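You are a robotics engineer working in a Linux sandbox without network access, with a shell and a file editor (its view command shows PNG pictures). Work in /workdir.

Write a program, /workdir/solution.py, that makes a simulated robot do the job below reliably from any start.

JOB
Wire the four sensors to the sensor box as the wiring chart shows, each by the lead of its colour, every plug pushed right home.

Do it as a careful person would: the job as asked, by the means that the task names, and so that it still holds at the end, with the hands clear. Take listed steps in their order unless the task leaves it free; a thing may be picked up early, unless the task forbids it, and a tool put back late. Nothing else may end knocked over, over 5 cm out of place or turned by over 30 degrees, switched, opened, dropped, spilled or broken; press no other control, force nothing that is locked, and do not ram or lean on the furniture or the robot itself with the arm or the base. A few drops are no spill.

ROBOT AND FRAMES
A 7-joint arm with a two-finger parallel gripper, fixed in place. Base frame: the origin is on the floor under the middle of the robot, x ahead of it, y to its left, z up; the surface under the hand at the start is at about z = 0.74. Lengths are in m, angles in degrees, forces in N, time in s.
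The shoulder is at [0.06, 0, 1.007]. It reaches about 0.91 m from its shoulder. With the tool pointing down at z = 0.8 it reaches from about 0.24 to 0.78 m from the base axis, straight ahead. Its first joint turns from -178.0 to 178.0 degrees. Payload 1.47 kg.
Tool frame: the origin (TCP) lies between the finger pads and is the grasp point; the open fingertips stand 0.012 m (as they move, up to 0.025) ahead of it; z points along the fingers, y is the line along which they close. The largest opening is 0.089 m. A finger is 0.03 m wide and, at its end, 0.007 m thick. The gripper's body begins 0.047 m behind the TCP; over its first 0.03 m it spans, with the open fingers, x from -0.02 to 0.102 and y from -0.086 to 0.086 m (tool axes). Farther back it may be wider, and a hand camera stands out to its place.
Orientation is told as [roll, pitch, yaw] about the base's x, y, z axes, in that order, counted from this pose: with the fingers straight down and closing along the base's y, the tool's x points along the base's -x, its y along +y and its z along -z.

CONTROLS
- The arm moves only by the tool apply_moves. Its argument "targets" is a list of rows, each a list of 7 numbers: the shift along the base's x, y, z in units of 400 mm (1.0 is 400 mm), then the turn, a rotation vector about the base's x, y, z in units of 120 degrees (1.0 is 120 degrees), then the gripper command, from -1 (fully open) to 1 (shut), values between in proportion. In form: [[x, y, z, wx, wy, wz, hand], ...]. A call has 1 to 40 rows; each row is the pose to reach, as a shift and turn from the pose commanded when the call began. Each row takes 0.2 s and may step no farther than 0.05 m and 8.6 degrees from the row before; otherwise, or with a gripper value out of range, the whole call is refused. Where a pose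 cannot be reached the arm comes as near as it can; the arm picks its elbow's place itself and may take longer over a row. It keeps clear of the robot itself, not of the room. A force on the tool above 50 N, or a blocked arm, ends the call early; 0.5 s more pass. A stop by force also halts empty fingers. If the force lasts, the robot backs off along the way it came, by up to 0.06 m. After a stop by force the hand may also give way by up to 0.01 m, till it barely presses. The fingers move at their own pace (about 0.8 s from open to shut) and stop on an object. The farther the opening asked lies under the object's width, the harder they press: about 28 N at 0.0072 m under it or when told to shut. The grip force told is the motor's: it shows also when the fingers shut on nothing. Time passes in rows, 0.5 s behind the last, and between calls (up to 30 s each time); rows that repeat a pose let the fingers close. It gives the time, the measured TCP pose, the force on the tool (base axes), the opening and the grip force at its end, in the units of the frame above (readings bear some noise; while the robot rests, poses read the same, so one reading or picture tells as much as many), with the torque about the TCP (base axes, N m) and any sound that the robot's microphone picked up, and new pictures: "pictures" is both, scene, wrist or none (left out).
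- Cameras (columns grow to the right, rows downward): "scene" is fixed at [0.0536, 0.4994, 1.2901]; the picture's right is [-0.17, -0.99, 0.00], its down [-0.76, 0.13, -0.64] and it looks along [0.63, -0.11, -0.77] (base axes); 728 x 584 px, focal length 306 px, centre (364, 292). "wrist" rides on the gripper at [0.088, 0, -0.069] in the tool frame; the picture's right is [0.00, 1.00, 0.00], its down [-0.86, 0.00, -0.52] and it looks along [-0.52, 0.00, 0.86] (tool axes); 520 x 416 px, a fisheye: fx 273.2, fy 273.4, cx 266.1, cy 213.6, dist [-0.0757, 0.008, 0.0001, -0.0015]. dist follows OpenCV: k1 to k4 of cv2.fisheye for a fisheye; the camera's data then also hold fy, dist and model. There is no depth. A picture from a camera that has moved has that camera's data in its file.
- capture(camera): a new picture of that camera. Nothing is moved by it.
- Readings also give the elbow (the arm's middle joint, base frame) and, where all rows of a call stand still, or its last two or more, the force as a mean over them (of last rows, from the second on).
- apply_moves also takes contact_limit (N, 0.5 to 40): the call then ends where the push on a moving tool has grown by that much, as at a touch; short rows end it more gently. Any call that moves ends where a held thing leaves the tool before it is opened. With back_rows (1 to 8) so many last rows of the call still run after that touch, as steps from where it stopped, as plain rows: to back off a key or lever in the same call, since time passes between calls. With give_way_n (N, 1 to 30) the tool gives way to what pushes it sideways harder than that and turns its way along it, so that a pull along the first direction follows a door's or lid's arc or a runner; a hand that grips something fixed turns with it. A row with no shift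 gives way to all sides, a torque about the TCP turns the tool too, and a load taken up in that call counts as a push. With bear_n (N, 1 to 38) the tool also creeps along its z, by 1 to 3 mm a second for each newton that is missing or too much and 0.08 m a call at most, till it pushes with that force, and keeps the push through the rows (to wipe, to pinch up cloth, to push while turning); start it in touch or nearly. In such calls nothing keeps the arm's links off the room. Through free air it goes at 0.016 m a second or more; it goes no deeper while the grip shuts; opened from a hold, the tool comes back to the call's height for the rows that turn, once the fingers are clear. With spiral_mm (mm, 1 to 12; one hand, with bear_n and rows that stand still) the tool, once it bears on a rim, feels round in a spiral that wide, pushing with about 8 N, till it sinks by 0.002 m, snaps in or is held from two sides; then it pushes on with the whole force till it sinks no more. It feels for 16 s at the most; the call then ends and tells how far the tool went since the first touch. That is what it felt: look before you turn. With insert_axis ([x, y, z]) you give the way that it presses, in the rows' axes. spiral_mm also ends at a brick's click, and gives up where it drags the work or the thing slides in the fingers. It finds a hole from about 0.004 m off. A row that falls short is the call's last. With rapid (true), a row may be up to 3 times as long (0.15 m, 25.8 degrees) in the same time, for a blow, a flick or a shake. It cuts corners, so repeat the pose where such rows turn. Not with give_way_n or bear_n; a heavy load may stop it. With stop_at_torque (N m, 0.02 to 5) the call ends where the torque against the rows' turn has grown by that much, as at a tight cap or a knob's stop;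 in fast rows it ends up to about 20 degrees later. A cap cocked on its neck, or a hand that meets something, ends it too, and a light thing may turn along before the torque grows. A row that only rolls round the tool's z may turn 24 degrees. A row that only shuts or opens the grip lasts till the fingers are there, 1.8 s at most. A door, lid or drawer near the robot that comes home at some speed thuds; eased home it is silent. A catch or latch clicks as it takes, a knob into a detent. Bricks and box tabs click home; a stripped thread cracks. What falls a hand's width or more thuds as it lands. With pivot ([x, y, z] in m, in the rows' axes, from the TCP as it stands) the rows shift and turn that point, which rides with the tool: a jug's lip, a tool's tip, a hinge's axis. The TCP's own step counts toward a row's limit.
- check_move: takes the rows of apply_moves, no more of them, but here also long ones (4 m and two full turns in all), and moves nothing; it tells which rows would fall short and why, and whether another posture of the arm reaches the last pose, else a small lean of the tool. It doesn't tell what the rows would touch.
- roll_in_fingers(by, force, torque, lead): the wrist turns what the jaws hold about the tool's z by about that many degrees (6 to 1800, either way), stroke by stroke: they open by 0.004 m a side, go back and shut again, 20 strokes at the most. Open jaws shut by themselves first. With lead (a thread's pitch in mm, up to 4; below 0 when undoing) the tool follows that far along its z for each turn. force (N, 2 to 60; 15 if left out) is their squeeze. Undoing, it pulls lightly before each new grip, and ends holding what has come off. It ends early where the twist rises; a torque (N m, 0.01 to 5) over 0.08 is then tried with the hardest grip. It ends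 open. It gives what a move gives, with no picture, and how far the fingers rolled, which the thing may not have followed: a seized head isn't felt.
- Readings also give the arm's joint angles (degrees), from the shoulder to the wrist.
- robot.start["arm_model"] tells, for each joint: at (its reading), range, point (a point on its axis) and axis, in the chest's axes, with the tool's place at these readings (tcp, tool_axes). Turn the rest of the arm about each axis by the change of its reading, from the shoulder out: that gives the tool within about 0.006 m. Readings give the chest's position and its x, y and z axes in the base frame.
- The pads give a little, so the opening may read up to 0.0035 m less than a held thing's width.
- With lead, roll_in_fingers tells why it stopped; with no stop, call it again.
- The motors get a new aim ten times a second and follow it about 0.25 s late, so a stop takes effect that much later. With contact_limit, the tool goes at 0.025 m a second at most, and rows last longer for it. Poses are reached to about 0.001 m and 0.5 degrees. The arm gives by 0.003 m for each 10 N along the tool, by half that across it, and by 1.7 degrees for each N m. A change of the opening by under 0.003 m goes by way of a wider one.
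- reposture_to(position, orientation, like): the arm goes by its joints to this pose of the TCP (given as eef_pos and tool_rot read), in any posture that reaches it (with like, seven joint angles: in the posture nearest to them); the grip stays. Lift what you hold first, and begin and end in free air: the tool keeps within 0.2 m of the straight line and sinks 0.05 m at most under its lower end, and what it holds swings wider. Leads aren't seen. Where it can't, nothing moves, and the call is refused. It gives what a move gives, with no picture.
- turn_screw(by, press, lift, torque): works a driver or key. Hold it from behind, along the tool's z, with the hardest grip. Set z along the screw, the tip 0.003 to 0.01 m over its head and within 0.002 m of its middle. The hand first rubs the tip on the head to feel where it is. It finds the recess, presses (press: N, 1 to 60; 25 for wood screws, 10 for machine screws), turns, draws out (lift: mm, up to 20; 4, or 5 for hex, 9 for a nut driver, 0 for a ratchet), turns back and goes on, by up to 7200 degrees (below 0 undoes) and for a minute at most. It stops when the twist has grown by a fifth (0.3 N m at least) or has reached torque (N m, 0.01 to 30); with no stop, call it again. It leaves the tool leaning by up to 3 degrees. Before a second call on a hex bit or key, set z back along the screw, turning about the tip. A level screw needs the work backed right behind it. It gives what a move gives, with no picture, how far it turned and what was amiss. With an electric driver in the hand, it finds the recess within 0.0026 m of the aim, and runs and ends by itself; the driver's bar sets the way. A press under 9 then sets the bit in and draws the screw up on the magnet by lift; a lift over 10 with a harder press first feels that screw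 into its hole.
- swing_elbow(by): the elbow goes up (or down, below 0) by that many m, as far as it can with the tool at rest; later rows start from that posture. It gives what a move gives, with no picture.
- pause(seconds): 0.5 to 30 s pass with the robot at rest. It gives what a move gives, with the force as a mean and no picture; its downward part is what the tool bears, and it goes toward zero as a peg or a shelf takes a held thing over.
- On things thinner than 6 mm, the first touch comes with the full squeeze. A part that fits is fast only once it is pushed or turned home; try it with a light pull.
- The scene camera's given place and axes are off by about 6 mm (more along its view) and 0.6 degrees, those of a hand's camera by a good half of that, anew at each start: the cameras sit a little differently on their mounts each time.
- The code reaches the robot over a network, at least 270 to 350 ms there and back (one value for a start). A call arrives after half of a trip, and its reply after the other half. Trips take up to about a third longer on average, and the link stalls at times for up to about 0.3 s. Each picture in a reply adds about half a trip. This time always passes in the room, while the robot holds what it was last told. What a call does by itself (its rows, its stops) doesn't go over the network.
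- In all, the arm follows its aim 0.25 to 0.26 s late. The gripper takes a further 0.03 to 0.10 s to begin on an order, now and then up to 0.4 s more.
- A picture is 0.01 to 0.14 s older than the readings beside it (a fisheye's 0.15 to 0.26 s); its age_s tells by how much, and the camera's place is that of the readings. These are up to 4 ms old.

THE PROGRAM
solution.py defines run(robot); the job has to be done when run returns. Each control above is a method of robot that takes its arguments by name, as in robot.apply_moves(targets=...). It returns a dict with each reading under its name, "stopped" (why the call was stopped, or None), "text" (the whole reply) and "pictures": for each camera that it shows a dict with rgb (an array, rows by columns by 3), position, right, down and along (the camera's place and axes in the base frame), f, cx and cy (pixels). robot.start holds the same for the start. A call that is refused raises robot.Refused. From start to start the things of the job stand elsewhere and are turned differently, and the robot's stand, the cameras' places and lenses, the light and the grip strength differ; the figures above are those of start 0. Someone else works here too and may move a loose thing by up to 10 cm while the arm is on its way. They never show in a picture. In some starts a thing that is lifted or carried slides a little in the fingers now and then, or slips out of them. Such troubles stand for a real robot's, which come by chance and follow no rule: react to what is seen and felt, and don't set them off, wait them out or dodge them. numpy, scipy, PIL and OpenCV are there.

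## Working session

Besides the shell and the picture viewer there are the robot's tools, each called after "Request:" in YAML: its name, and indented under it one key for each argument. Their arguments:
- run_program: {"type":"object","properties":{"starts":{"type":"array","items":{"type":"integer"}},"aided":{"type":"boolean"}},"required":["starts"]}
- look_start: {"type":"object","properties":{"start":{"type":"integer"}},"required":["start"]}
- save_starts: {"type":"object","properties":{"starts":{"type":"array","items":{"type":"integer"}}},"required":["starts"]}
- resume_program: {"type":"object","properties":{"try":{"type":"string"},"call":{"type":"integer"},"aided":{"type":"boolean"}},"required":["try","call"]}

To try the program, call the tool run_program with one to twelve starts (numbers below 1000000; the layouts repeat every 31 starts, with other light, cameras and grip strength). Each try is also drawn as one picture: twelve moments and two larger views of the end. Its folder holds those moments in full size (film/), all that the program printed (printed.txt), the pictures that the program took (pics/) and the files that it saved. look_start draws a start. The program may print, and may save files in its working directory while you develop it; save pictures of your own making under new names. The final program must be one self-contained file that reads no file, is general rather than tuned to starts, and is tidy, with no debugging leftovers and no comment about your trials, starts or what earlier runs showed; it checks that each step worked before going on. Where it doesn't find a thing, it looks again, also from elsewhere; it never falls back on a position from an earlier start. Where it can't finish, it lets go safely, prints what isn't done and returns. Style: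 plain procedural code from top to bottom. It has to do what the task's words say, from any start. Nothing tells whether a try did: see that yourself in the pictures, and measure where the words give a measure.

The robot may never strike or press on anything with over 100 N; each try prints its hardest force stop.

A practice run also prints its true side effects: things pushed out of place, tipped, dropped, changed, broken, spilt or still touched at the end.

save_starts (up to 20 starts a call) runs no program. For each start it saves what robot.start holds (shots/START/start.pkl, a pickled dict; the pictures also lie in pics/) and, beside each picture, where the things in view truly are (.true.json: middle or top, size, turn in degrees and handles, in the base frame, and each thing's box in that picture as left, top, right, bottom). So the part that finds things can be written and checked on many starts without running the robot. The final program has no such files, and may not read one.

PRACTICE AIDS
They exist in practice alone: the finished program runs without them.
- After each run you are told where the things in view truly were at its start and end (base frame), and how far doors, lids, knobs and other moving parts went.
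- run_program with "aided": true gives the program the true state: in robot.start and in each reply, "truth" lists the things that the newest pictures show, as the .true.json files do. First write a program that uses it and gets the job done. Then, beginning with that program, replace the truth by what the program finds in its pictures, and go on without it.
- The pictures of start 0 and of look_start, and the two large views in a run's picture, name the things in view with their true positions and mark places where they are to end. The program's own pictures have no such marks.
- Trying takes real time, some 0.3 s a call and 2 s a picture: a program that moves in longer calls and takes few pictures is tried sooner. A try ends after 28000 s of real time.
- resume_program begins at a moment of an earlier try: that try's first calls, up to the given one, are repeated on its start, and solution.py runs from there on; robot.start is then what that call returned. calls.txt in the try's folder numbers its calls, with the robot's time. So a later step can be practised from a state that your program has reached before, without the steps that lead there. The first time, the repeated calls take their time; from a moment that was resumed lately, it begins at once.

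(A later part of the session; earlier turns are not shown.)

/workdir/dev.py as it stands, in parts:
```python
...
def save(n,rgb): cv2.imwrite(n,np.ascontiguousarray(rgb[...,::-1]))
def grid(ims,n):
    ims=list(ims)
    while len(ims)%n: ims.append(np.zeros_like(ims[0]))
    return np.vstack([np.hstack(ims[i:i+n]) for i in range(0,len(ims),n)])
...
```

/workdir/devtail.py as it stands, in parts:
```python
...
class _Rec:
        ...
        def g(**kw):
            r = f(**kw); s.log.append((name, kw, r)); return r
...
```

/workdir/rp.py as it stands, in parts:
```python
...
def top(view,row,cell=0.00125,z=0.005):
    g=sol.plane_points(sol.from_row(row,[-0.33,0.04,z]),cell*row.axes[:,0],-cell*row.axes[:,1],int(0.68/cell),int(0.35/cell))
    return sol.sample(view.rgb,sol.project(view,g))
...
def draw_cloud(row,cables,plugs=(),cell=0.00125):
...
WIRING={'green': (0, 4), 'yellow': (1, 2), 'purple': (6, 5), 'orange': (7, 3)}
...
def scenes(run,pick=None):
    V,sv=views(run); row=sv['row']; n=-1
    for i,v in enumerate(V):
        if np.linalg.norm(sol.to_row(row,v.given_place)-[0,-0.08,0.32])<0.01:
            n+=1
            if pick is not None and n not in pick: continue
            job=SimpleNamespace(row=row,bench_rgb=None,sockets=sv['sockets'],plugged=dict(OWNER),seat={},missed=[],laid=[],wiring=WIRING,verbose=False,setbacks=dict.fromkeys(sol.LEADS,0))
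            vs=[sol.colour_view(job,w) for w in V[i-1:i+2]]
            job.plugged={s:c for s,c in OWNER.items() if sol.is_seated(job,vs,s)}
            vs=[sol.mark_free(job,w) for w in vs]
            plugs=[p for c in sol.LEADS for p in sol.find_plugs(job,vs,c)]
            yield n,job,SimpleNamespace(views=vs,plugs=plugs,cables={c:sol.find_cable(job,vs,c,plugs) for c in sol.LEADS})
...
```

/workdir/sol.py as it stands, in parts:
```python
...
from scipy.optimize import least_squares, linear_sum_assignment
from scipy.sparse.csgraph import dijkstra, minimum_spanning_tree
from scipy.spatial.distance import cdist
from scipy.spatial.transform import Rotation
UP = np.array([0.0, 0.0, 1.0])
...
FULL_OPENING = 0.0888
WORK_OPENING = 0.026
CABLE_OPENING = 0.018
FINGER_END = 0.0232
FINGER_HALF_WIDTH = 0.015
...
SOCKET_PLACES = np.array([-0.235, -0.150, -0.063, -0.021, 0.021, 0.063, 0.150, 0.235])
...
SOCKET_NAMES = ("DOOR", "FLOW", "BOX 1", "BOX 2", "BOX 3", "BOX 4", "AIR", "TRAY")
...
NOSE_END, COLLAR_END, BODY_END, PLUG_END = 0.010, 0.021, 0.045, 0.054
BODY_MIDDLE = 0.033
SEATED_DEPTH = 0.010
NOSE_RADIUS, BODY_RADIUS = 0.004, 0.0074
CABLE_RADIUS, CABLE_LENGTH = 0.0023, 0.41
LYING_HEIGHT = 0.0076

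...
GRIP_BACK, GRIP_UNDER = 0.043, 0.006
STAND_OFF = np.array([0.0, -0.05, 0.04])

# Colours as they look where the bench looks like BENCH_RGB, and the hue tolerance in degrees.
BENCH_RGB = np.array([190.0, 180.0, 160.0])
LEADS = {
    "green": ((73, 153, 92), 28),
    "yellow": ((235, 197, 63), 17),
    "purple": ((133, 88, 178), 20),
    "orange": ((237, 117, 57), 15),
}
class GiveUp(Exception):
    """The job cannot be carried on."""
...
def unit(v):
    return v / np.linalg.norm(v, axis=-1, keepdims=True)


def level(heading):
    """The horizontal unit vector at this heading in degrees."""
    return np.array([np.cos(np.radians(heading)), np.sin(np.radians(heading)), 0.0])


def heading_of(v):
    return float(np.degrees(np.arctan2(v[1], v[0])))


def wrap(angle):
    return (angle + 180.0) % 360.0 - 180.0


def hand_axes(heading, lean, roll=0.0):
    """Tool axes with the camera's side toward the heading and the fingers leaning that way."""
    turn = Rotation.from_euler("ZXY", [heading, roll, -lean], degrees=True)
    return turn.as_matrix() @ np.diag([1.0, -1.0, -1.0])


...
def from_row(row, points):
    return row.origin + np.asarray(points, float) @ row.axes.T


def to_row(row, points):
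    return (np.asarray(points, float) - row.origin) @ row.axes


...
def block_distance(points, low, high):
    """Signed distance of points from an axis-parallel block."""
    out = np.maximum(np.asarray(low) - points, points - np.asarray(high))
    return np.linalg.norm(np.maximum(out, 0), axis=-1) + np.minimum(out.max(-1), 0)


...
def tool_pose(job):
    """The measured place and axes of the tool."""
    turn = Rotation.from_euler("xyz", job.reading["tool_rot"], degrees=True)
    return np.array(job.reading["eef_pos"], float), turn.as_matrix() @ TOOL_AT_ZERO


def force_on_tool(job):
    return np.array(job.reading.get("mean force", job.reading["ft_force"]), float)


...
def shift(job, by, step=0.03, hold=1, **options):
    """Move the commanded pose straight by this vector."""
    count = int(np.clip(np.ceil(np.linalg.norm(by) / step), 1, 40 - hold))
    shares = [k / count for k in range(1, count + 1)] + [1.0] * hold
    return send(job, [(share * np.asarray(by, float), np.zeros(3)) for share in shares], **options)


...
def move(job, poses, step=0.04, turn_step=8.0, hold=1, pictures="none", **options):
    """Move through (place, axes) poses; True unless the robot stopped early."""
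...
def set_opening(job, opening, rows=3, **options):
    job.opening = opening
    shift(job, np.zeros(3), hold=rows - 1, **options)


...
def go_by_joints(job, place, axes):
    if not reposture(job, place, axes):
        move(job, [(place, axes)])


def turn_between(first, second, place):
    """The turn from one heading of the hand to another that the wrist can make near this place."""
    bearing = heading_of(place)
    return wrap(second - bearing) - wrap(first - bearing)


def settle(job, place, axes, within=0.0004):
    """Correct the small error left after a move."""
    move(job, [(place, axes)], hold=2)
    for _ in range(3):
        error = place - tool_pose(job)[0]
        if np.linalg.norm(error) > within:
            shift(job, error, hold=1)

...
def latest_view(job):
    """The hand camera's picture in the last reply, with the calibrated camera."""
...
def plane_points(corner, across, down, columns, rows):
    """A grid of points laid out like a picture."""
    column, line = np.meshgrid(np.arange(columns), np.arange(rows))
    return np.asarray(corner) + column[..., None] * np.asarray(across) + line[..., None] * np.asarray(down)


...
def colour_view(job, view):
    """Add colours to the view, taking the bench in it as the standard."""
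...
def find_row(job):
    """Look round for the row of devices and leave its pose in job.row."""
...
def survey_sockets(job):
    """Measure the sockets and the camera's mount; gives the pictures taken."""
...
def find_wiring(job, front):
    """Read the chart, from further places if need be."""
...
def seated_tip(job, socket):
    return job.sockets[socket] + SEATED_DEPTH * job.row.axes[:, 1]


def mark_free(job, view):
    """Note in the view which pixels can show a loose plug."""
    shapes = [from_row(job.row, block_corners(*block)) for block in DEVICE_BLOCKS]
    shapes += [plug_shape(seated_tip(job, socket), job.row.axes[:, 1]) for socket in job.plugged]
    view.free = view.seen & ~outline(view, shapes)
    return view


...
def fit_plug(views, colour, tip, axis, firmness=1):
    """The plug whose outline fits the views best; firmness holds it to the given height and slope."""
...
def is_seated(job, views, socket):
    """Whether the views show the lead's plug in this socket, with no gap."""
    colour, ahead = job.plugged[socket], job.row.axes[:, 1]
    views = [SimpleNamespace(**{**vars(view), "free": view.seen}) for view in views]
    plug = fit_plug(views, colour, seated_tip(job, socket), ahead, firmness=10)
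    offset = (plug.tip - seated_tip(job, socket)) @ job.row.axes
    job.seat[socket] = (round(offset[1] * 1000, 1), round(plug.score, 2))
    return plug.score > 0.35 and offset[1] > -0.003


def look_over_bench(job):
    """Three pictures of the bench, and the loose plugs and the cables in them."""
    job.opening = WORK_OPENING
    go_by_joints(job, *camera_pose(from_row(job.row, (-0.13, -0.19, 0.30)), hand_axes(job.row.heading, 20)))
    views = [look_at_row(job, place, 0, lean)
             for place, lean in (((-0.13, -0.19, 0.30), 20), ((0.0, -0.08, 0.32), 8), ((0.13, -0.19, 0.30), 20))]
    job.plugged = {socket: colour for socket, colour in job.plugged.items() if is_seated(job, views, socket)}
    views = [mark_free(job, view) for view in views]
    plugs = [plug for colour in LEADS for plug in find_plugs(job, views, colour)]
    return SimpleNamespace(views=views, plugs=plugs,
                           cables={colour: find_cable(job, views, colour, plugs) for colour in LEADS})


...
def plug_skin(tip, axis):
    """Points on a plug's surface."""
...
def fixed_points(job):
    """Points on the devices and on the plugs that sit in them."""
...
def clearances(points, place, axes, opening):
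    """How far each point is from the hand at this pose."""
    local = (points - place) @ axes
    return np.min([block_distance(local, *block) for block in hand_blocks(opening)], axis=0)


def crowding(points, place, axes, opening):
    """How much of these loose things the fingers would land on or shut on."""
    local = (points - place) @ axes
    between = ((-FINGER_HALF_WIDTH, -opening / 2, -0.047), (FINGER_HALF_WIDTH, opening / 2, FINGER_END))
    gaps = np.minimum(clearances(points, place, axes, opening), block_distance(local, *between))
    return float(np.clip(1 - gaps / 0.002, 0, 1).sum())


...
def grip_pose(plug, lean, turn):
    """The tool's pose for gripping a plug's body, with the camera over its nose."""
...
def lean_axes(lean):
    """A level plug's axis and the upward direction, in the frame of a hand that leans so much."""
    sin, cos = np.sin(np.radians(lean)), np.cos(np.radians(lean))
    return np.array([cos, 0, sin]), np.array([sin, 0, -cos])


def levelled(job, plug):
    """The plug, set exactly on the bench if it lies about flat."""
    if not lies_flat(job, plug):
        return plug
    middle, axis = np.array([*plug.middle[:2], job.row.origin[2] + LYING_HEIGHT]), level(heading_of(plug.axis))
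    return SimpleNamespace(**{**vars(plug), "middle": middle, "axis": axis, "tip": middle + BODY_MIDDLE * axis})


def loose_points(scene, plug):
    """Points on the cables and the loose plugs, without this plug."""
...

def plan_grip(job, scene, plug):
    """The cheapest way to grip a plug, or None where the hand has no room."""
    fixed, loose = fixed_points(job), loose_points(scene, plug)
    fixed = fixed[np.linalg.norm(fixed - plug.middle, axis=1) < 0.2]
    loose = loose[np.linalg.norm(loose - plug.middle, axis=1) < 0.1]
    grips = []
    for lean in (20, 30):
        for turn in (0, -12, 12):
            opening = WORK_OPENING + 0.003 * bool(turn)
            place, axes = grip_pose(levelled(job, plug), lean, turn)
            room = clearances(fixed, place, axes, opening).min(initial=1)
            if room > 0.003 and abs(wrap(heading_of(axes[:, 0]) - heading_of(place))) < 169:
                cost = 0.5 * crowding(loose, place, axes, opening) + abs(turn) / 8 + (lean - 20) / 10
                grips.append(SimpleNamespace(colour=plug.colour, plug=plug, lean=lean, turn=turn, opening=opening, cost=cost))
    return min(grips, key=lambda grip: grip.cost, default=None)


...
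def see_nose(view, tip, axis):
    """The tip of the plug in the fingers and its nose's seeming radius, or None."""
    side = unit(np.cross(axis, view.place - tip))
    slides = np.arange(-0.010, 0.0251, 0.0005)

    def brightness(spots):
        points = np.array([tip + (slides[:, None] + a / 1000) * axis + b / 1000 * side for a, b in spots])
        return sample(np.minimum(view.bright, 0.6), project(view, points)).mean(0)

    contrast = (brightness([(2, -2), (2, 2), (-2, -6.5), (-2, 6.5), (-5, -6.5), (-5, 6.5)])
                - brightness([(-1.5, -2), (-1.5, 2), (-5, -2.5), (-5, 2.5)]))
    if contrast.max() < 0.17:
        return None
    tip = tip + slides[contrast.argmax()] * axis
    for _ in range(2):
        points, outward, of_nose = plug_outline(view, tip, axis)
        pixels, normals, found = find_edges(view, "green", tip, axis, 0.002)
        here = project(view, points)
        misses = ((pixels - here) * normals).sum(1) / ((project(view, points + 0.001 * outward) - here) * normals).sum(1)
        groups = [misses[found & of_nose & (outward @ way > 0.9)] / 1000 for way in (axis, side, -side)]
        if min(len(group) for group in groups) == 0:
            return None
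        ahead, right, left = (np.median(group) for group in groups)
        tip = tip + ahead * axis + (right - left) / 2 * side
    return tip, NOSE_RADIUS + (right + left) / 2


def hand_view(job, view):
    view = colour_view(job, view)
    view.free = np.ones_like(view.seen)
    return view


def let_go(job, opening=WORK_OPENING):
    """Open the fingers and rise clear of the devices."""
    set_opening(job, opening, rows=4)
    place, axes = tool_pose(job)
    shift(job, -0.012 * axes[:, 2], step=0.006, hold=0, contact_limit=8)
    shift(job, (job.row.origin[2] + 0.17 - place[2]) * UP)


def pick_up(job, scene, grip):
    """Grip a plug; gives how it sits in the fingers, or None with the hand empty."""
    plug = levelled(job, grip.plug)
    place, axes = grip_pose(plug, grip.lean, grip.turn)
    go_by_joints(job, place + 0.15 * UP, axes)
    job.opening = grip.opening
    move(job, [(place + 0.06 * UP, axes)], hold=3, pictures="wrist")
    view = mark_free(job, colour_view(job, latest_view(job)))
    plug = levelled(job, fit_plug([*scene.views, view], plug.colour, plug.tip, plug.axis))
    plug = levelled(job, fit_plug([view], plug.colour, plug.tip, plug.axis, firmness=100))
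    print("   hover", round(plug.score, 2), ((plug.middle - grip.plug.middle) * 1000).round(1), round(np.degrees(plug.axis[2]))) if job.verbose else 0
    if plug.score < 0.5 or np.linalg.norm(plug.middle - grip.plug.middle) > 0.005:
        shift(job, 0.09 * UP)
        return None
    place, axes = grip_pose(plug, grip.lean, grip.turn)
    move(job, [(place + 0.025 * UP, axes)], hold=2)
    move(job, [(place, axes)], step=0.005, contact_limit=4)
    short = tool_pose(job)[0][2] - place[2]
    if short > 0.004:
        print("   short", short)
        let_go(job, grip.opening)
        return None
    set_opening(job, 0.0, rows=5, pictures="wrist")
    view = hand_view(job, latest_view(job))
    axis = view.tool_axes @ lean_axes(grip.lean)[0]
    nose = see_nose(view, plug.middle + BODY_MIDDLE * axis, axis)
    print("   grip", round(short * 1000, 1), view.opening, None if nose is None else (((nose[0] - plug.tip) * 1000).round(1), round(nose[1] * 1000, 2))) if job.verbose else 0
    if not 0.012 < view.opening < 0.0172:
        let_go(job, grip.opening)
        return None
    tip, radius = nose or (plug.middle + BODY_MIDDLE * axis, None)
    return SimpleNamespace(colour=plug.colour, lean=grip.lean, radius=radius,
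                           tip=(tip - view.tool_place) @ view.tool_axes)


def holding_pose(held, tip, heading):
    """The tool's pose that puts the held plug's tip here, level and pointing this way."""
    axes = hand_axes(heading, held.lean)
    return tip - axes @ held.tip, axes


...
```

```bash
cd /workdir && python3 - <<'E'
import re
p=open('src/60_plan.py').read()
head=p[:p.index('def plan_grip(')]
new='''def failed_near(job, point):
    """How many grips have failed at about this point."""
    return sum(np.linalg.norm(point - spot) < 0.015 for spot in job.missed)


def wrist_reaches(place, axes):
    return abs(wrap(heading_of(axes[:, 0]) - heading_of(place))) < 169


def near_to(points, middle, radius):
    return points[np.linalg.norm(points - middle, axis=1) < radius]


def plan_grip(job, scene, plug):
    """The cheapest way to grip a plug, or None where the hand has no room."""
    fixed, loose = near_to(fixed_points(job), plug.middle, 0.2), near_to(loose_points(scene, plug), plug.middle, 0.1)
    grips = []
    for lean in (20, 30):
        for turn in (0, -12, 12):
            opening = WORK_OPENING + 0.003 * bool(turn)
            place, axes = grip_pose(levelled(job, plug), lean, turn)
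            cost = (0.5 * crowding(loose, place, axes, opening) + abs(turn) / 8 + (lean - 20) / 10
                    + 5 * failed_near(job, plug.middle))
            if cost < 6 and wrist_reaches(place, axes) and clearances(fixed, place, axes, opening).min(initial=1) > 0.003:
                grips.append(SimpleNamespace(kind="plug", colour=plug.colour, plug=plug, lean=lean, turn=turn,
                                             opening=opening, cost=cost))
    return min(grips, key=lambda grip: grip.cost, default=None)


def seated_socket(job, colour):
    """A socket that holds a plug of this lead, or None."""
    return next((socket for socket, plugged in job.plugged.items() if plugged == colour), None)


def tether(job, colour):
    """Where the cable leaves the lead's plug that is in, or None."""
    socket = seated_socket(job, colour)
    return None if socket is None else seated_tip(job, socket) - PLUG_END * job.row.axes[:, 1]


def trace_cable(points, plug):
    """The cable's course from a plug on, and the length of cable up to each point of it."""
    path, way = [plug.tip - PLUG_END * plug.axis], unit(-plug.axis[:2])
    for _ in range(50):
        offsets = points - path[-1]
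        far = np.linalg.norm(offsets[:, :2], axis=1) + 1e-9
        straight = offsets[:, :2] @ way / far
        for reach, cone in ((0.012, 0.6), (0.024, 0.85), (0.04, 0.93)):
            ahead = (far > 0.005) & (far < reach) & (straight > cone) & (np.abs(offsets[:, 2]) < 0.008 + far)
            if ahead.sum() > 1:
                break
        else:
            break
        path.append(np.average(points[ahead], axis=0, weights=np.exp(8 * straight[ahead])))
        way = unit(0.4 * way + 0.6 * unit((path[-1] - path[-2])[:2]))
    return np.array(path), np.cumsum(np.linalg.norm(np.diff(path, axis=0, prepend=path[:1]), axis=1))


def socket_for(job, scene, plug):
    """The socket for this plug, such that the bend in the lead does not have to turn over."""
    left, right = sorted(job.wiring[plug.colour])
    if left in job.plugged or right in job.plugged:
        return right if left in job.plugged else left
    path, length = trace_cable(scene.cables[plug.colour], plug)
    bend = wrap(np.diff([heading_of(step) for step in np.diff(path[(length > 0.1) & (length < 0.3)], axis=0)])).sum()
    if abs(bend) < 90:
        others = [other.middle for other in scene.plugs if other.colour == plug.colour and other is not plug]
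        bend = np.cross(others[0] - plug.middle, plug.axis)[2] if others else 0
    return right if bend < 0 else left


def plan_cable_grip(job, scene, colour):
    """Where to take a lead by its cable, as near as may be to a loose plug; None where nowhere."""
    points, anchor = scene.cables[colour], tether(job, colour)
    plugs = [plug for plug in scene.plugs if plug.colour == colour]
    from_plug, owners = np.full(len(points), 0.25), np.full(len(points), None)
    for plug in plugs:
        path, length = trace_cable(points, plug)
        gaps = cdist(points, path)
        along = np.where(gaps.min(1) < 0.008, length[gaps.argmin(1)], np.inf)
        owners[along < from_plug] = plug
        from_plug = np.minimum(from_plug, along)
    if anchor is not None:
        from_plug[(from_plug > 0.13) | (np.linalg.norm(points - anchor, axis=1) < 0.06)] = np.inf
    fixed, grips = fixed_points(job), []
    loose = np.concatenate([np.zeros((0, 3))] + [plug_skin(plug.tip, plug.axis) for plug in scene.plugs]
                           + [cable for other, cable in scene.cables.items() if other != colour])
    for index in np.argsort(from_plug)[:np.isfinite(from_plug).sum():2]:
        section = near_to(points, points[index], 0.016)
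        middle = section.mean(0)
        _, spread, ways = np.linalg.svd(section - middle)
        if (len(section) < 7 or np.ptp(section @ ways[0]) < 0.02 or spread[1] > 0.35 * spread[0]
                or abs(ways[0, 2]) > 0.45):
            continue
        beside = points[np.linalg.norm(np.cross(points - middle, ways[0]), axis=1) > 0.007]
        near = near_to(np.concatenate([loose, beside]), middle, 0.08)
        place = middle + (FINGER_END + max(0.0005 - to_row(job.row, middle)[2], -0.007)) * UP
        for way in (ways[0], -ways[0]):
            axes = hand_axes(heading_of(way), 0)
            room = clearances(near_to(fixed, middle, 0.2), place, axes, CABLE_OPENING).min(initial=1)
            if room > 0.004 and wrist_reaches(place, axes):
                cost = (0.5 * crowding(near, place, axes, CABLE_OPENING) + 40 * abs(from_plug[index] - 0.03)
                        + abs(wrap(heading_of(way) - job.row.heading)) / 180 + 10 * failed_near(job, middle))
                grips.append(SimpleNamespace(kind="cable", colour=colour, plug=owners[index], middle=middle, place=place,
                                             axes=axes, from_plug=from_plug[index], cost=cost))
    return min(grips, key=lambda grip: grip.cost, default=None)


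def room_for_plug(job, scene, colour, middles, way):
    """How clear of the other leads a plug would lie at these places, all in row coordinates."""
    seated = [seated_tip(job, socket) - back * job.row.axes[:, 1] for socket in job.plugged for back in (0.025, 0.05)]
    others = to_row(job.row, np.concatenate(
        [points for other, points in scene.cables.items() if other != colour]
        + [plug_skin(plug.tip, plug.axis)[::5] for plug in scene.plugs if plug.colour != colour]
        + [np.reshape([*seated, *job.missed, job.row.origin], (-1, 3))]))
    gaps = [cdist((middles + along * way)[:, :2], others[:, :2]) - 0.4 * others[:, 2] for along in (-0.02, 0, 0.02)]
    return np.minimum(np.min(gaps, axis=(0, 2)), 0.03)


def plan_landing(job, scene, colour, socket):
    """Where the hanging plug is to land when the other goes into this socket, and where the lead's bend will lie."""
    side = 1 if socket == min(job.wiring[colour]) else -1
    slides, landings = np.linspace(-0.05, 0.05, 11), []
    bends = np.column_stack([SOCKET_PLACES[socket] + slides, np.full(11, -0.235), np.zeros(11)])
    for angle in range(35, 76, 5):
        way = level(90 - side * angle)
        tips = bends + HALF_LEAD * way
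        score = (room_for_plug(job, scene, colour, tips - BODY_MIDDLE * way, way) - 0.08 * np.abs(slides)
                 - abs(angle - 50) / 10000 - np.maximum(np.abs(tips[:, 0]) - 0.27, 0))
        best = score.argmax()
        landings.append(SimpleNamespace(tip=tips[best], bend=bends[best], score=score[best]))
    return max(landings, key=lambda landing: landing.score)


def free_place(job, scene, colour, held, middle, axis, slack):
    """The shortest move and turn of a lead, held at this point, that leaves its plug lying clear."""
    held, middle, axis = to_row(job.row, held), to_row(job.row, middle), axis @ job.row.axes
    spots = plane_points([-0.25, -0.085, 0], [0.01, 0, 0], [0, -0.01, 0], 53, 12).reshape(-1, 3)
    anchor, moves = tether(job, colour), []
    for turn in (0, 25, -25, 50, -50):
        spin = Rotation.from_euler("z", turn, degrees=True)
        way, holds = level(heading_of(axis) + turn), spots + spin.apply(held - middle) * [1, 1, 0]
        travel = (holds - held) * [1, 1, 0]
        score = room_for_plug(job, scene, colour, spots, way) - 0.05 * np.linalg.norm(travel, axis=1) - abs(turn) / 15000
        score -= np.maximum(block_distance(holds, (-0.29, -0.21, -1), (0.30, -0.07, 1)), 0)
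        if anchor is None:
            score -= 0.3 * np.maximum(block_distance(spots - HALF_LEAD * way, (-0.31, -0.23, -1), (0.33, 0, 1)), 0)
            score -= 0.05 * np.maximum(-travel @ axis, 0)
        else:
            score -= np.maximum(np.linalg.norm(from_row(job.row, holds) - anchor, axis=1) + 0.08 - slack, 0)
            score -= abs(wrap(heading_of(way) - 90)) / 30000
        moves.append((score.max(), job.row.axes @ travel[score.argmax()], turn))
    return max(moves, key=lambda move: move[0])[1:]


def lead_points(scene, colour):
    """Points along a lead's cable and its loose plugs."""
    backs = np.arange(0.002, PLUG_END, 0.003)[:, None]
    return np.concatenate([scene.cables[colour]]
                          + [plug.tip - backs * plug.axis for plug in scene.plugs if plug.colour == colour])


def holds_down(job, other, lead):
    """Whether another lead lies on this one; of two that are woven together, the outer one counts as on top."""
    above, below = np.nonzero(cdist(other[:, :2], lead[:, :2]) < 0.008)
    if len(above) == 0:
        return False
    over = np.clip(other[above, 2] - lead[below, 2], -0.005, 0.005).sum() / (len(above) + 10)
    return over > 0.0008 * np.sign((other.mean(0) - lead.mean(0)) @ job.row.axes[:, 1])


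def choose_grip(job, scene):
    """The next grip, on a plug or else on a cable; None if there is none.

    A half-done lead comes first, then those near the devices, which the others would cover. A lead
    waits while a loose one lies on it, which would be lifted with it.
    """
    ranked = []
    for colour in LEADS:
        done, points = list(job.plugged.values()).count(colour), lead_points(scene, colour)
        if done == 2:
            continue
        rank = 1.5 * job.setbacks[colour]
        if done:
            rank -= 20
            ranked.append((rank + 14, SimpleNamespace(kind="afresh", colour=colour)))
        elif len(points):
            rank += 10 * np.clip((-0.08 - to_row(job.row, points)[:, 1].mean()) / 0.08, 0, 1)
            rank += 30 * any(holds_down(job, lead_points(scene, other), points)
                             for other in LEADS if other != colour and other not in job.plugged.values())
        grips = [plan_grip(job, scene, plug) for plug in scene.plugs if plug.colour == colour]
        for grip in filter(None, grips):
            grip.socket = socket_for(job, scene, grip.plug)
            grip.landing = None if done else plan_landing(job, scene, colour, grip.socket)
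            ranked.append((rank + 0.5 * grip.cost + (0 if done else 3 - 100 * grip.landing.score), grip))
        cable = None if any(grips) else plan_cable_grip(job, scene, colour)
        if cable is not None:
            ranked.append((rank + 7 + 0.5 * cable.cost + 2 * job.moves[colour], cable))
    return min(ranked, key=lambda entry: entry[0], default=(0, None))[1]
'''
open('src/60_plan.py','w').write(head+new)

p=open('src/10_head.py').read()
p=p.replace('CABLE_RADIUS, CABLE_LENGTH = 0.0023, 0.41\n','CABLE_LENGTH, HALF_LEAD = 0.41, 0.23\n')
p=p.replace('from scipy.sparse.csgraph import dijkstra, minimum_spanning_tree\n','')
open('src/10_head.py','w').write(p)

p=open('src/50_plugs.py').read()
p=p.replace('''    job.seat[socket] = (round(offset[1] * 1000, 1), round(plug.score, 2))
    return plug.score > 0.35 and offset[1] > -0.003''','''    job.seat[socket] = (round(offset[1] * 1000, 1), round(plug.score, 2))  # dev
    return plug.score > 0.35 and offset[1] > -0.0025''')
p=p.replace('''    """Three pictures of the bench, and the loose plugs and the cables in them."""''','''    """Three pictures of the bench, with the loose plugs, the cables and the sockets whose plugs don't look home."""''')
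p=p.replace('''    job.plugged = {socket: colour for socket, colour in job.plugged.items() if is_seated(job, views, socket)}
''','''    doubtful = [socket for socket in job.plugged if not is_seated(job, views, socket)]
''')
p=p.replace("SimpleNamespace(views=views, plugs=plugs,\n","SimpleNamespace(views=views, plugs=plugs, doubtful=doubtful,\n")
open('src/50_plugs.py','w').write(p)

p=open('src/70_act.py').read()
head=p[:p.index('def pick_up(')]
new='''def pick_up(job, scene, grip):
    """Grip a plug; gives how it sits in the fingers, or None with the hand empty."""
    plug = levelled(job, grip.plug)
    place, axes = grip_pose(plug, grip.lean, grip.turn)
    go_by_joints(job, place + 0.15 * UP, axes)
    job.opening = grip.opening
    move(job, [(place + 0.06 * UP, axes)], hold=3, pictures="wrist")
    view = mark_free(job, colour_view(job, latest_view(job)))
    plug = levelled(job, fit_plug([*scene.views, view], plug.colour, plug.tip, plug.axis))
    plug = levelled(job, fit_plug([view], plug.colour, plug.tip, plug.axis, firmness=100))
    if plug.score < 0.5 or np.linalg.norm(plug.middle - grip.plug.middle) > 0.005:
        print("   hover", round(plug.score, 2), ((plug.middle - grip.plug.middle) * 1000).round(1))  # dev
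        shift(job, 0.09 * UP)
        return None
    if not close_on_plug(job, *grip_pose(plug, grip.lean, grip.turn), pictures="wrist"):
        let_go(job, grip.opening)
        return None
    view = hand_view(job, latest_view(job))
    axis = view.tool_axes @ lean_axes(grip.lean)[0]
    tip = see_nose(view, plug.middle + BODY_MIDDLE * axis, axis)
    tip = plug.middle + BODY_MIDDLE * axis if tip is None else tip
    return SimpleNamespace(colour=plug.colour, lean=grip.lean, tip=(tip - view.tool_place) @ view.tool_axes)


def close_on_plug(job, place, axes, limit=4, **options):
    """Come down to a pose and shut the fingers; whether they then hold a plug."""
    settle(job, place + 0.025 * UP, axes, within=0.001)
    move(job, [(place, axes)], step=0.005, contact_limit=limit)
    if tool_pose(job)[0][2] - place[2] > 0.004:
        print("   short", round(tool_pose(job)[0][2] - place[2], 4))  # dev
        return False
    set_opening(job, 0.0, rows=5, **options)
    if not holds_plug(job): print("   width", job.reading["gripper_width"])  # dev
    return holds_plug(job)


def holds_plug(job):
    return job.opening == 0 and 0.012 < job.reading["gripper_width"] < 0.0172


def holding_pose(held, tip, heading):
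    """The tool's pose that puts the held plug's tip here, level and pointing this way."""
    axes = hand_axes(heading, held.lean)
    return tip - axes @ held.tip, axes


def hand_attitude(job):
    """The heading and the lean of the hand."""
    axes = tool_pose(job)[1]
    return heading_of(axes[:, 0]), np.degrees(np.arcsin(axes[2, 0]))


def carry(job, goal, heading, lean, height):
    """Lift what is held over the other leads and bring the hand to a place; False where something holds it back."""
    place, axes = tool_pose(job)
    start_heading, start_lean = hand_attitude(job)
    turn = turn_between(start_heading, heading, place)
    poses = [(place + 0.025 * UP, axes)]
    for share, turned in ((0.1, 0), (0.25, 0.1), (0.5, 0.4), (0.75, 0.7), (1, 1)):
        between = place + job.row.axes @ ((goal - place) @ job.row.axes * [share, min(2 * share, 1), 0])
        between[2] = job.row.origin[2] + height
        poses.append((between, hand_axes(start_heading + turned * turn, start_lean + turned * (lean - start_lean))))
    return move(job, [*poses, (goal, hand_axes(heading, lean))], step=0.025, contact_limit=PULL_LIMIT)


def carry_hanging(job, held, landing, goal):
    """Lift the whole lead clear, land its other plug, and lay the cable on the way to the goal."""
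    place, axes = tool_pose(job)
    heading, lean = hand_attitude(job)
    turn, across = turn_between(heading, job.row.heading, place), to_row(job.row, place)[0]
    over = landing.tip + [0, HANG_BEHIND, 0]
    stations = [((across, -0.11, 0.28), 0, lean), ((across, -0.11, 0.38), 0.5, 30), ((across, -0.11, 0.54), 1, 45),
                ((*over[:2], 0.54), 1, 45), ((*over[:2], 0.43), 1, 40),
                (((over[0] + landing.bend[0]) / 2, -0.15, 0.31), 1, 30), ((landing.bend[0], -0.16, 0.20), 1, held.lean)]
    poses = [(from_row(job.row, spot), hand_axes(heading + share * turn, tilt)) for spot, share, tilt in stations]
    return move(job, [(place + 0.025 * UP, axes), *poses, goal], step=0.025, contact_limit=PULL_LIMIT)


def put_down(job):
    """Lower what the fingers hold till it rests, and let go."""
    place, axes = tool_pose(job)
    lowest = (place + axes @ [-FINGER_HALF_WIDTH, 0, FINGER_END])[2]
    shift(job, (job.row.origin[2] + 0.004 - lowest) * UP, step=0.005, contact_limit=3)
    let_go(job)


def move_aside(job, scene, colour, middle, axis, slack):
    """Put the held lead down where its plug, which now has this middle and axis, lies clear."""
    place, (heading, lean) = tool_pose(job)[0], hand_attitude(job)
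    travel, turn = free_place(job, scene, colour, place, middle, axis, slack)
    print("   aside", (travel @ job.row.axes * 1000).round(), turn)  # dev
    goal = (place + travel) * [1, 1, 0] + (job.row.origin[2] + 0.08) * UP
    if not carry(job, goal, heading + turn, lean, 0.10):
        print("   held back")  # dev
        pass  # dev
    put_down(job)


def lay_out(job, scene, grip):
    """Take a lead by its cable and lay it so that its plug can be gripped."""
    go_by_joints(job, grip.place + 0.15 * UP, grip.axes)
    job.opening = CABLE_OPENING
    settle(job, grip.place + 0.05 * UP, grip.axes, within=0.001)
    if not move(job, [(grip.place, grip.axes)], step=0.005, contact_limit=3):
        shift(job, 0.0005 * UP)
    set_opening(job, 0.0, rows=5)
    if not 0.0008 < job.reading["gripper_width"] < 0.007:
        print("   cable width", job.reading["gripper_width"], round((tool_pose(job)[0] - grip.place)[2] * 1000, 1))  # dev
        job.missed.append(grip.middle)
        let_go(job)
    elif grip.plug is None:
        move_aside(job, scene, grip.colour, grip.middle, job.row.axes[:, 0], CABLE_LENGTH)
    else:
        move_aside(job, scene, grip.colour, grip.plug.middle, grip.plug.axis, CABLE_LENGTH - grip.from_plug)


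def tip_offset(job, held, socket):
    """Where the held plug's tip is from a socket's mouth, in row coordinates."""
    place, axes = tool_pose(job)
    return (place + axes @ held.tip - job.sockets[socket]) @ job.row.axes


def measure_in_hand(job, held, socket):
    """Measure the held plug's tip anew, trying against other backgrounds where it doesn't stand out."""
    for aside in ((0, 0, 0), (0.02, -0.015, 0.01), (-0.02, -0.03, 0.01)):
        pose = holding_pose(held, job.sockets[socket] + job.row.axes @ (STAND_OFF + aside), job.row.heading)
        move(job, [pose], step=0.01, hold=3, pictures="wrist")
        view = hand_view(job, latest_view(job))
        tip = see_nose(view, view.tool_place + view.tool_axes @ held.tip, view.tool_axes @ lean_axes(held.lean)[0])
        if tip is not None:
            moved = (tip - view.tool_place) @ view.tool_axes - held.tip  # dev
            if np.linalg.norm(moved) > 0.0015 or any(aside): print("   nose", aside, (moved * 1000).round(1))  # dev
            held.tip = (tip - view.tool_place) @ view.tool_axes
            return
    print("   no nose", view.opening)  # dev


def find_hole(job, held, socket):
    """Try the nose on the socket, from the middle outward; gives the line on which it went in, or None."""
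    ahead = job.row.axes[:, 1]
    for across, up in PECKS:
        tip = job.sockets[socket] + job.row.axes @ [across, -3.5, up] / 1000
        settle(job, *holding_pose(held, tip, job.row.heading))
        shift(job, 0.010 * ahead, step=0.001, contact_limit=7)
        if tip_offset(job, held, socket)[1] > 0.0018:
            if (across, up) != PECKS[0]: print("   peck", across, up)  # dev
            return np.array([across, 0, up]) / 1000
        shift(job, -0.004 * ahead)
    print("   no hole", (tip_offset(job, held, socket) * 1000).round(1))  # dev
    return None


def push_home(job, held, socket, line):
    """Push the plug along this line till it goes no farther; gives the depth reached."""
    ahead = job.row.axes[:, 1]
    job.snapped = False
    for _ in range(12):
        before = tip_offset(job, held, socket)
        shift(job, 0.003 * ahead - 0.7 * job.row.axes @ ((before - line) * [1, 0, 1]), step=0.001, hold=2)
        push, depth = -force_on_tool(job) @ ahead, tip_offset(job, held, socket)[1]
        if push > 34 or (push > 20 and depth - before[1] < 0.001):
            break
    shift(job, -0.0004 * push * ahead)
    return depth


def plug_in(job, held, socket, landing):
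    """Take the held plug to its socket and push it home; False with the plug still loose."""
    ahead, mouth = job.row.axes[:, 1], job.sockets[socket]
    goal = holding_pose(held, mouth + job.row.axes @ STAND_OFF, job.row.heading)
    if landing is not None: print("   landing", (landing.tip * 1000).round()[:2], round(landing.score, 3))  # dev
    arrived = carry(job, goal[0], job.row.heading, held.lean, 0.12) if landing is None else carry_hanging(
        job, held, landing, goal)
    if not (arrived and holds_plug(job)):
        print("   carry stopped", job.reading["stopped"], (to_row(job.row, tool_pose(job)[0]) * 1000).round())  # dev
        return False
    measure_in_hand(job, held, socket)
    move(job, [holding_pose(held, mouth - 0.008 * ahead, job.row.heading)], step=0.01, contact_limit=6)
    line = find_hole(job, held, socket)
    if line is not None:
        depth = push_home(job, held, socket, line)
        if not job.snapped: print("   no snap", depth)  # dev
        if job.snapped or depth > SEATED_DEPTH - 0.001:
            return True
    shift(job, -0.03 * ahead, step=0.003)
    return False


def grip_in_socket(job, socket):
    """Grip the plug that is in a socket; gives how it sits in the fingers, or None with the hand still down."""
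    ahead = job.row.axes[:, 1]
    tip = seated_tip(job, socket)
    place, axes = grip_pose(SimpleNamespace(middle=tip - (BODY_MIDDLE + 0.002) * ahead, axis=ahead), 20, 0)
    job.opening = WORK_OPENING
    if np.linalg.norm(tool_pose(job)[0] - place) > 0.2:
        go_by_joints(job, place + 0.13 * UP, axes)
    move(job, [(place + 0.07 * UP, axes)])
    if not close_on_plug(job, place, axes, limit=8):
        return None
    return SimpleNamespace(colour=job.plugged[socket], lean=20, tip=(tip - place) @ axes)


def press_again(job, socket):
    """Push a plug that is in till it goes no farther; False if the socket turns out to be empty."""
    for _ in range(3):
        held = grip_in_socket(job, socket)
        if held is None:
            empty = job.reading["gripper_width"] < 0.012
            let_go(job)
            return not empty
        start = tip_offset(job, held, socket)
        gained = push_home(job, held, socket, start) - start[1]
        print("   press", socket, round(gained * 1000, 1), job.snapped) if gained > 0.001 or job.snapped else 0  # dev
        let_go(job)
        if gained < 0.002:
            break
    return True


def pull_out(job, socket):
    """Unplug a plug and keep hold of it; None with the hand empty."""
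    held = grip_in_socket(job, socket)
    if held is not None:
        shift(job, -0.035 * job.row.axes[:, 1], step=0.002, contact_limit=30)
        print("   pulled", (tip_offset(job, held, socket) * 1000).round(1), job.reading["gripper_width"])  # dev
        if tip_offset(job, held, socket)[1] < -0.005 and holds_plug(job):
            del job.plugged[socket]
            return held
    let_go(job)
    return None
'''
head=head.replace('''"""The tip of the plug in the fingers and its nose's seeming radius, or None."""''','''"""The tip of the plug in the fingers, or None."""''').replace("    return tip, NOSE_RADIUS + (right + left) / 2\n","    return tip\n")
open('src/70_act.py','w').write(head+new)

p=open('src/10_head.py').read()
p=p.replace('''STAND_OFF = np.array([0.0, -0.05, 0.04])
''','''STAND_OFF = np.array([0.0, -0.05, 0.04])

# Where the nose is tried on a socket, across and up in mm.
PECKS = ((0, 0.5), (0, 2.2), (0, -1.2), (1.5, 0.5), (-1.5, 0.5), (0, 3.9), (0, -2.9), (0, 5.6), (0, -4.6))

# A hanging lead's lower plug is this far behind the hand. A harder pull in N could loosen a plug that is in.
HANG_BEHIND = 0.065
PULL_LIMIT = 4
''')
open('src/10_head.py','w').write(p)

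open('src/90_run.py','w').write('''

# ----------------------------------------------------------------- the job

def fit_held_plug(job, scene, held, socket, landing):
    """Plug in the held plug; where that fails, put it down again."""
    if plug_in(job, held, socket, landing):
        job.plugged[socket] = held.colour
        job.missed.clear()
        job.pressed.discard(socket)
        let_go(job)
        return
    job.setbacks[held.colour] += 1
    if job.reading["gripper_width"] < 0.002:
        let_go(job)
        return
    place, axes = tool_pose(job)
    axis = axes @ lean_axes(held.lean)[0]
    move_aside(job, scene, held.colour, place + axes @ held.tip - BODY_MIDDLE * axis, axis, CABLE_LENGTH)


def work_on(job, scene, grip):
    """Take one step: lay a lead out, plug in a loose plug, or lay a half-done lead afresh."""
    if grip.kind == "cable":
        print("cable", grip.colour, (to_row(job.row, grip.middle) * 1000).round(), round(grip.from_plug, 3), round(grip.cost, 1))  # dev
        job.moves[grip.colour] += 1
        lay_out(job, scene, grip)
    elif grip.kind == "plug":
        print(grip.colour, SOCKET_NAMES[grip.socket], (to_row(job.row, grip.plug.tip) * 1000).round(), round(wrap(heading_of(grip.plug.axis) - job.row.heading)), round(grip.cost, 1))  # dev
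        held = pick_up(job, scene, grip)
        if held is None:
            job.missed.append(grip.plug.middle)
        else:
            fit_held_plug(job, scene, held, grip.socket, grip.landing)
    else:
        print("afresh", grip.colour)  # dev
        job.moves[grip.colour] = 0
        job.setbacks[grip.colour] += 2
        job.missed += [plug.middle for plug in scene.plugs if plug.colour == grip.colour]
        socket = seated_socket(job, grip.colour)
        held = pull_out(job, socket)
        if held is not None:
            fit_held_plug(job, scene, held, socket, plan_landing(job, scene, grip.colour, socket))


def wire_up(job):
    """Look, take the best step, and look again, till every plug is in and has been pressed home once more."""
    for _ in range(ROUNDS):
        print(_, end=" ")  # dev
        scene = look_over_bench(job)
        all_in = len(job.plugged) == len(SOCKET_PLACES)
        to_press = [socket for socket in sorted(job.plugged) if socket not in job.pressed
                    and (all_in or socket in scene.doubtful)]
        if to_press:
            print("press", to_press, [job.seat[s] for s in scene.doubtful])  # dev
            for socket in to_press:
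                job.pressed.add(socket)
                if not press_again(job, socket):
                    del job.plugged[socket]
        elif all_in:
            return
        else:
            grip = choose_grip(job, scene)
            if grip is None:
                raise GiveUp("no lead can be gripped")
            work_on(job, scene, grip)
    raise GiveUp("too many steps failed")


def run(robot):
    job = SimpleNamespace(robot=robot, reading=robot.start, opening=FULL_OPENING, snapped=False, mount=np.zeros(6),
                          plugged={}, pressed=set(), missed=[], setbacks=dict.fromkeys(LEADS, 0),
                          moves=dict.fromkeys(LEADS, 0))
    job.seat = {}  # dev
    find_row(job)
    views = survey_sockets(job)
    job.robot.saved = dict(row=job.row, mount=job.mount, sockets=job.sockets)  # dev
    job.wiring = find_wiring(job, views[0])
    wire_up(job)
    print(len(job.plugged), [float(x[0]) for x in job.seat.values()], min(x[1] for x in job.seat.values()))  # dev
''')
p=open('src/10_head.py').read()
p=p.replace('PULL_LIMIT = 4\n','PULL_LIMIT = 4\nROUNDS = 24\n')
open('src/10_head.py','w').write(p)
r=open('rp.py').read()
r=r.replace("missed=[],laid=[],wiring=WIRING,verbose=False,","missed=[],wiring=WIRING,moves=dict.fromkeys(sol.LEADS,0),")
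open('rp.py','w').write(r)
E
cat > build.sh <<'E'
#!/bin/bash
cd /workdir; cat src/*.py > sol.py
if [ "$1" = final ]; then grep -v '# dev$' sol.py > solution.py; else (echo "import numpy; numpy.set_printoptions(legacy='1.25')"; cat sol.py devtail.py) > solution.py; fi
python3 -c "import solution"
E
./build.sh; cat > t.py <<'E'
from rp import *
import time
ims=[]
for run,pick in (('013_start3',[0,2,3,6,8,9]),('013_start6',[0,1,7,8,11,12]),('012_start1',[0,3,8,13])):
  for n,job,scene in scenes(run,pick):
    t=time.time(); g=sol.choose_grip(job,scene)
    im,h=draw_cloud(job.row,scene.cables,scene.plugs,cell=0.0017)
    px=lambda p:(int((p[0]+0.33)/0.0017),int((0.04-p[1])/0.0017))
    for pl in scene.plugs:
        path,L=sol.trace_cable(scene.cables[pl.colour],pl)
        cv2.polylines(im,[np.array([px(p) for p in sol.to_row(job.row,path)])],False,(0,0,0),1)
        cv2.putText(im,sol.SOCKET_NAMES[sol.socket_for(job,scene,pl)],px(sol.to_row(job.row,pl.tip)),0,0.3,(0,0,255),1)
    txt=f'{run} {n} {g.kind} {g.colour}'
    if g.kind=='plug':
        cv2.circle(im,px(sol.to_row(job.row,g.plug.middle)),8,(255,0,0),1)
        if g.landing: cv2.arrowedLine(im,px(g.landing.bend),px(g.landing.tip),(255,0,0),1,tipLength=0.05)
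    if g.kind=='cable':
        a=sol.to_row(job.row,g.middle); cv2.circle(im,px(a),8,(255,0,0),1)
        tr,turn=sol.free_place(job,scene,g.colour,g.place,g.plug.middle,g.plug.axis,0.41-g.from_plug)
        cv2.arrowedLine(im,px(a),px(a+tr@job.row.axes),(255,0,0),1); txt+=f' {g.from_plug:.2f} t{turn}'
    cv2.putText(im,txt,(3,200),0,0.4,(0,0,0),1); ims.append(im); print(txt,round(time.time()-t,1))
save('v/a.png',grid(ims,4))
E
python3 t.py
```

```text
013_start3 0 plug green 5.2
013_start3 2 plug green 7.1
013_start3 3 plug purple 6.9
013_start3 6 cable orange 0.03 t0 6.3
013_start3 8 cable green 0.03 t0 5.0
013_start3 9 afresh orange 4.0
013_start6 0 plug green 3.4
013_start6 1 plug purple 3.4
013_start6 7 cable orange 0.21 t0 3.7
013_start6 8 cable orange 0.15 t-25 4.2
013_start6 11 plug orange 4.0
013_start6 12 plug orange 3.9
012_start1 0 plug orange 4.1
012_start1 3 cable yellow 0.10 t0 6.0
012_start1 8 cable yellow 0.10 t0 5.7
012_start1 13 cable yellow 0.11 t0 7.2
```

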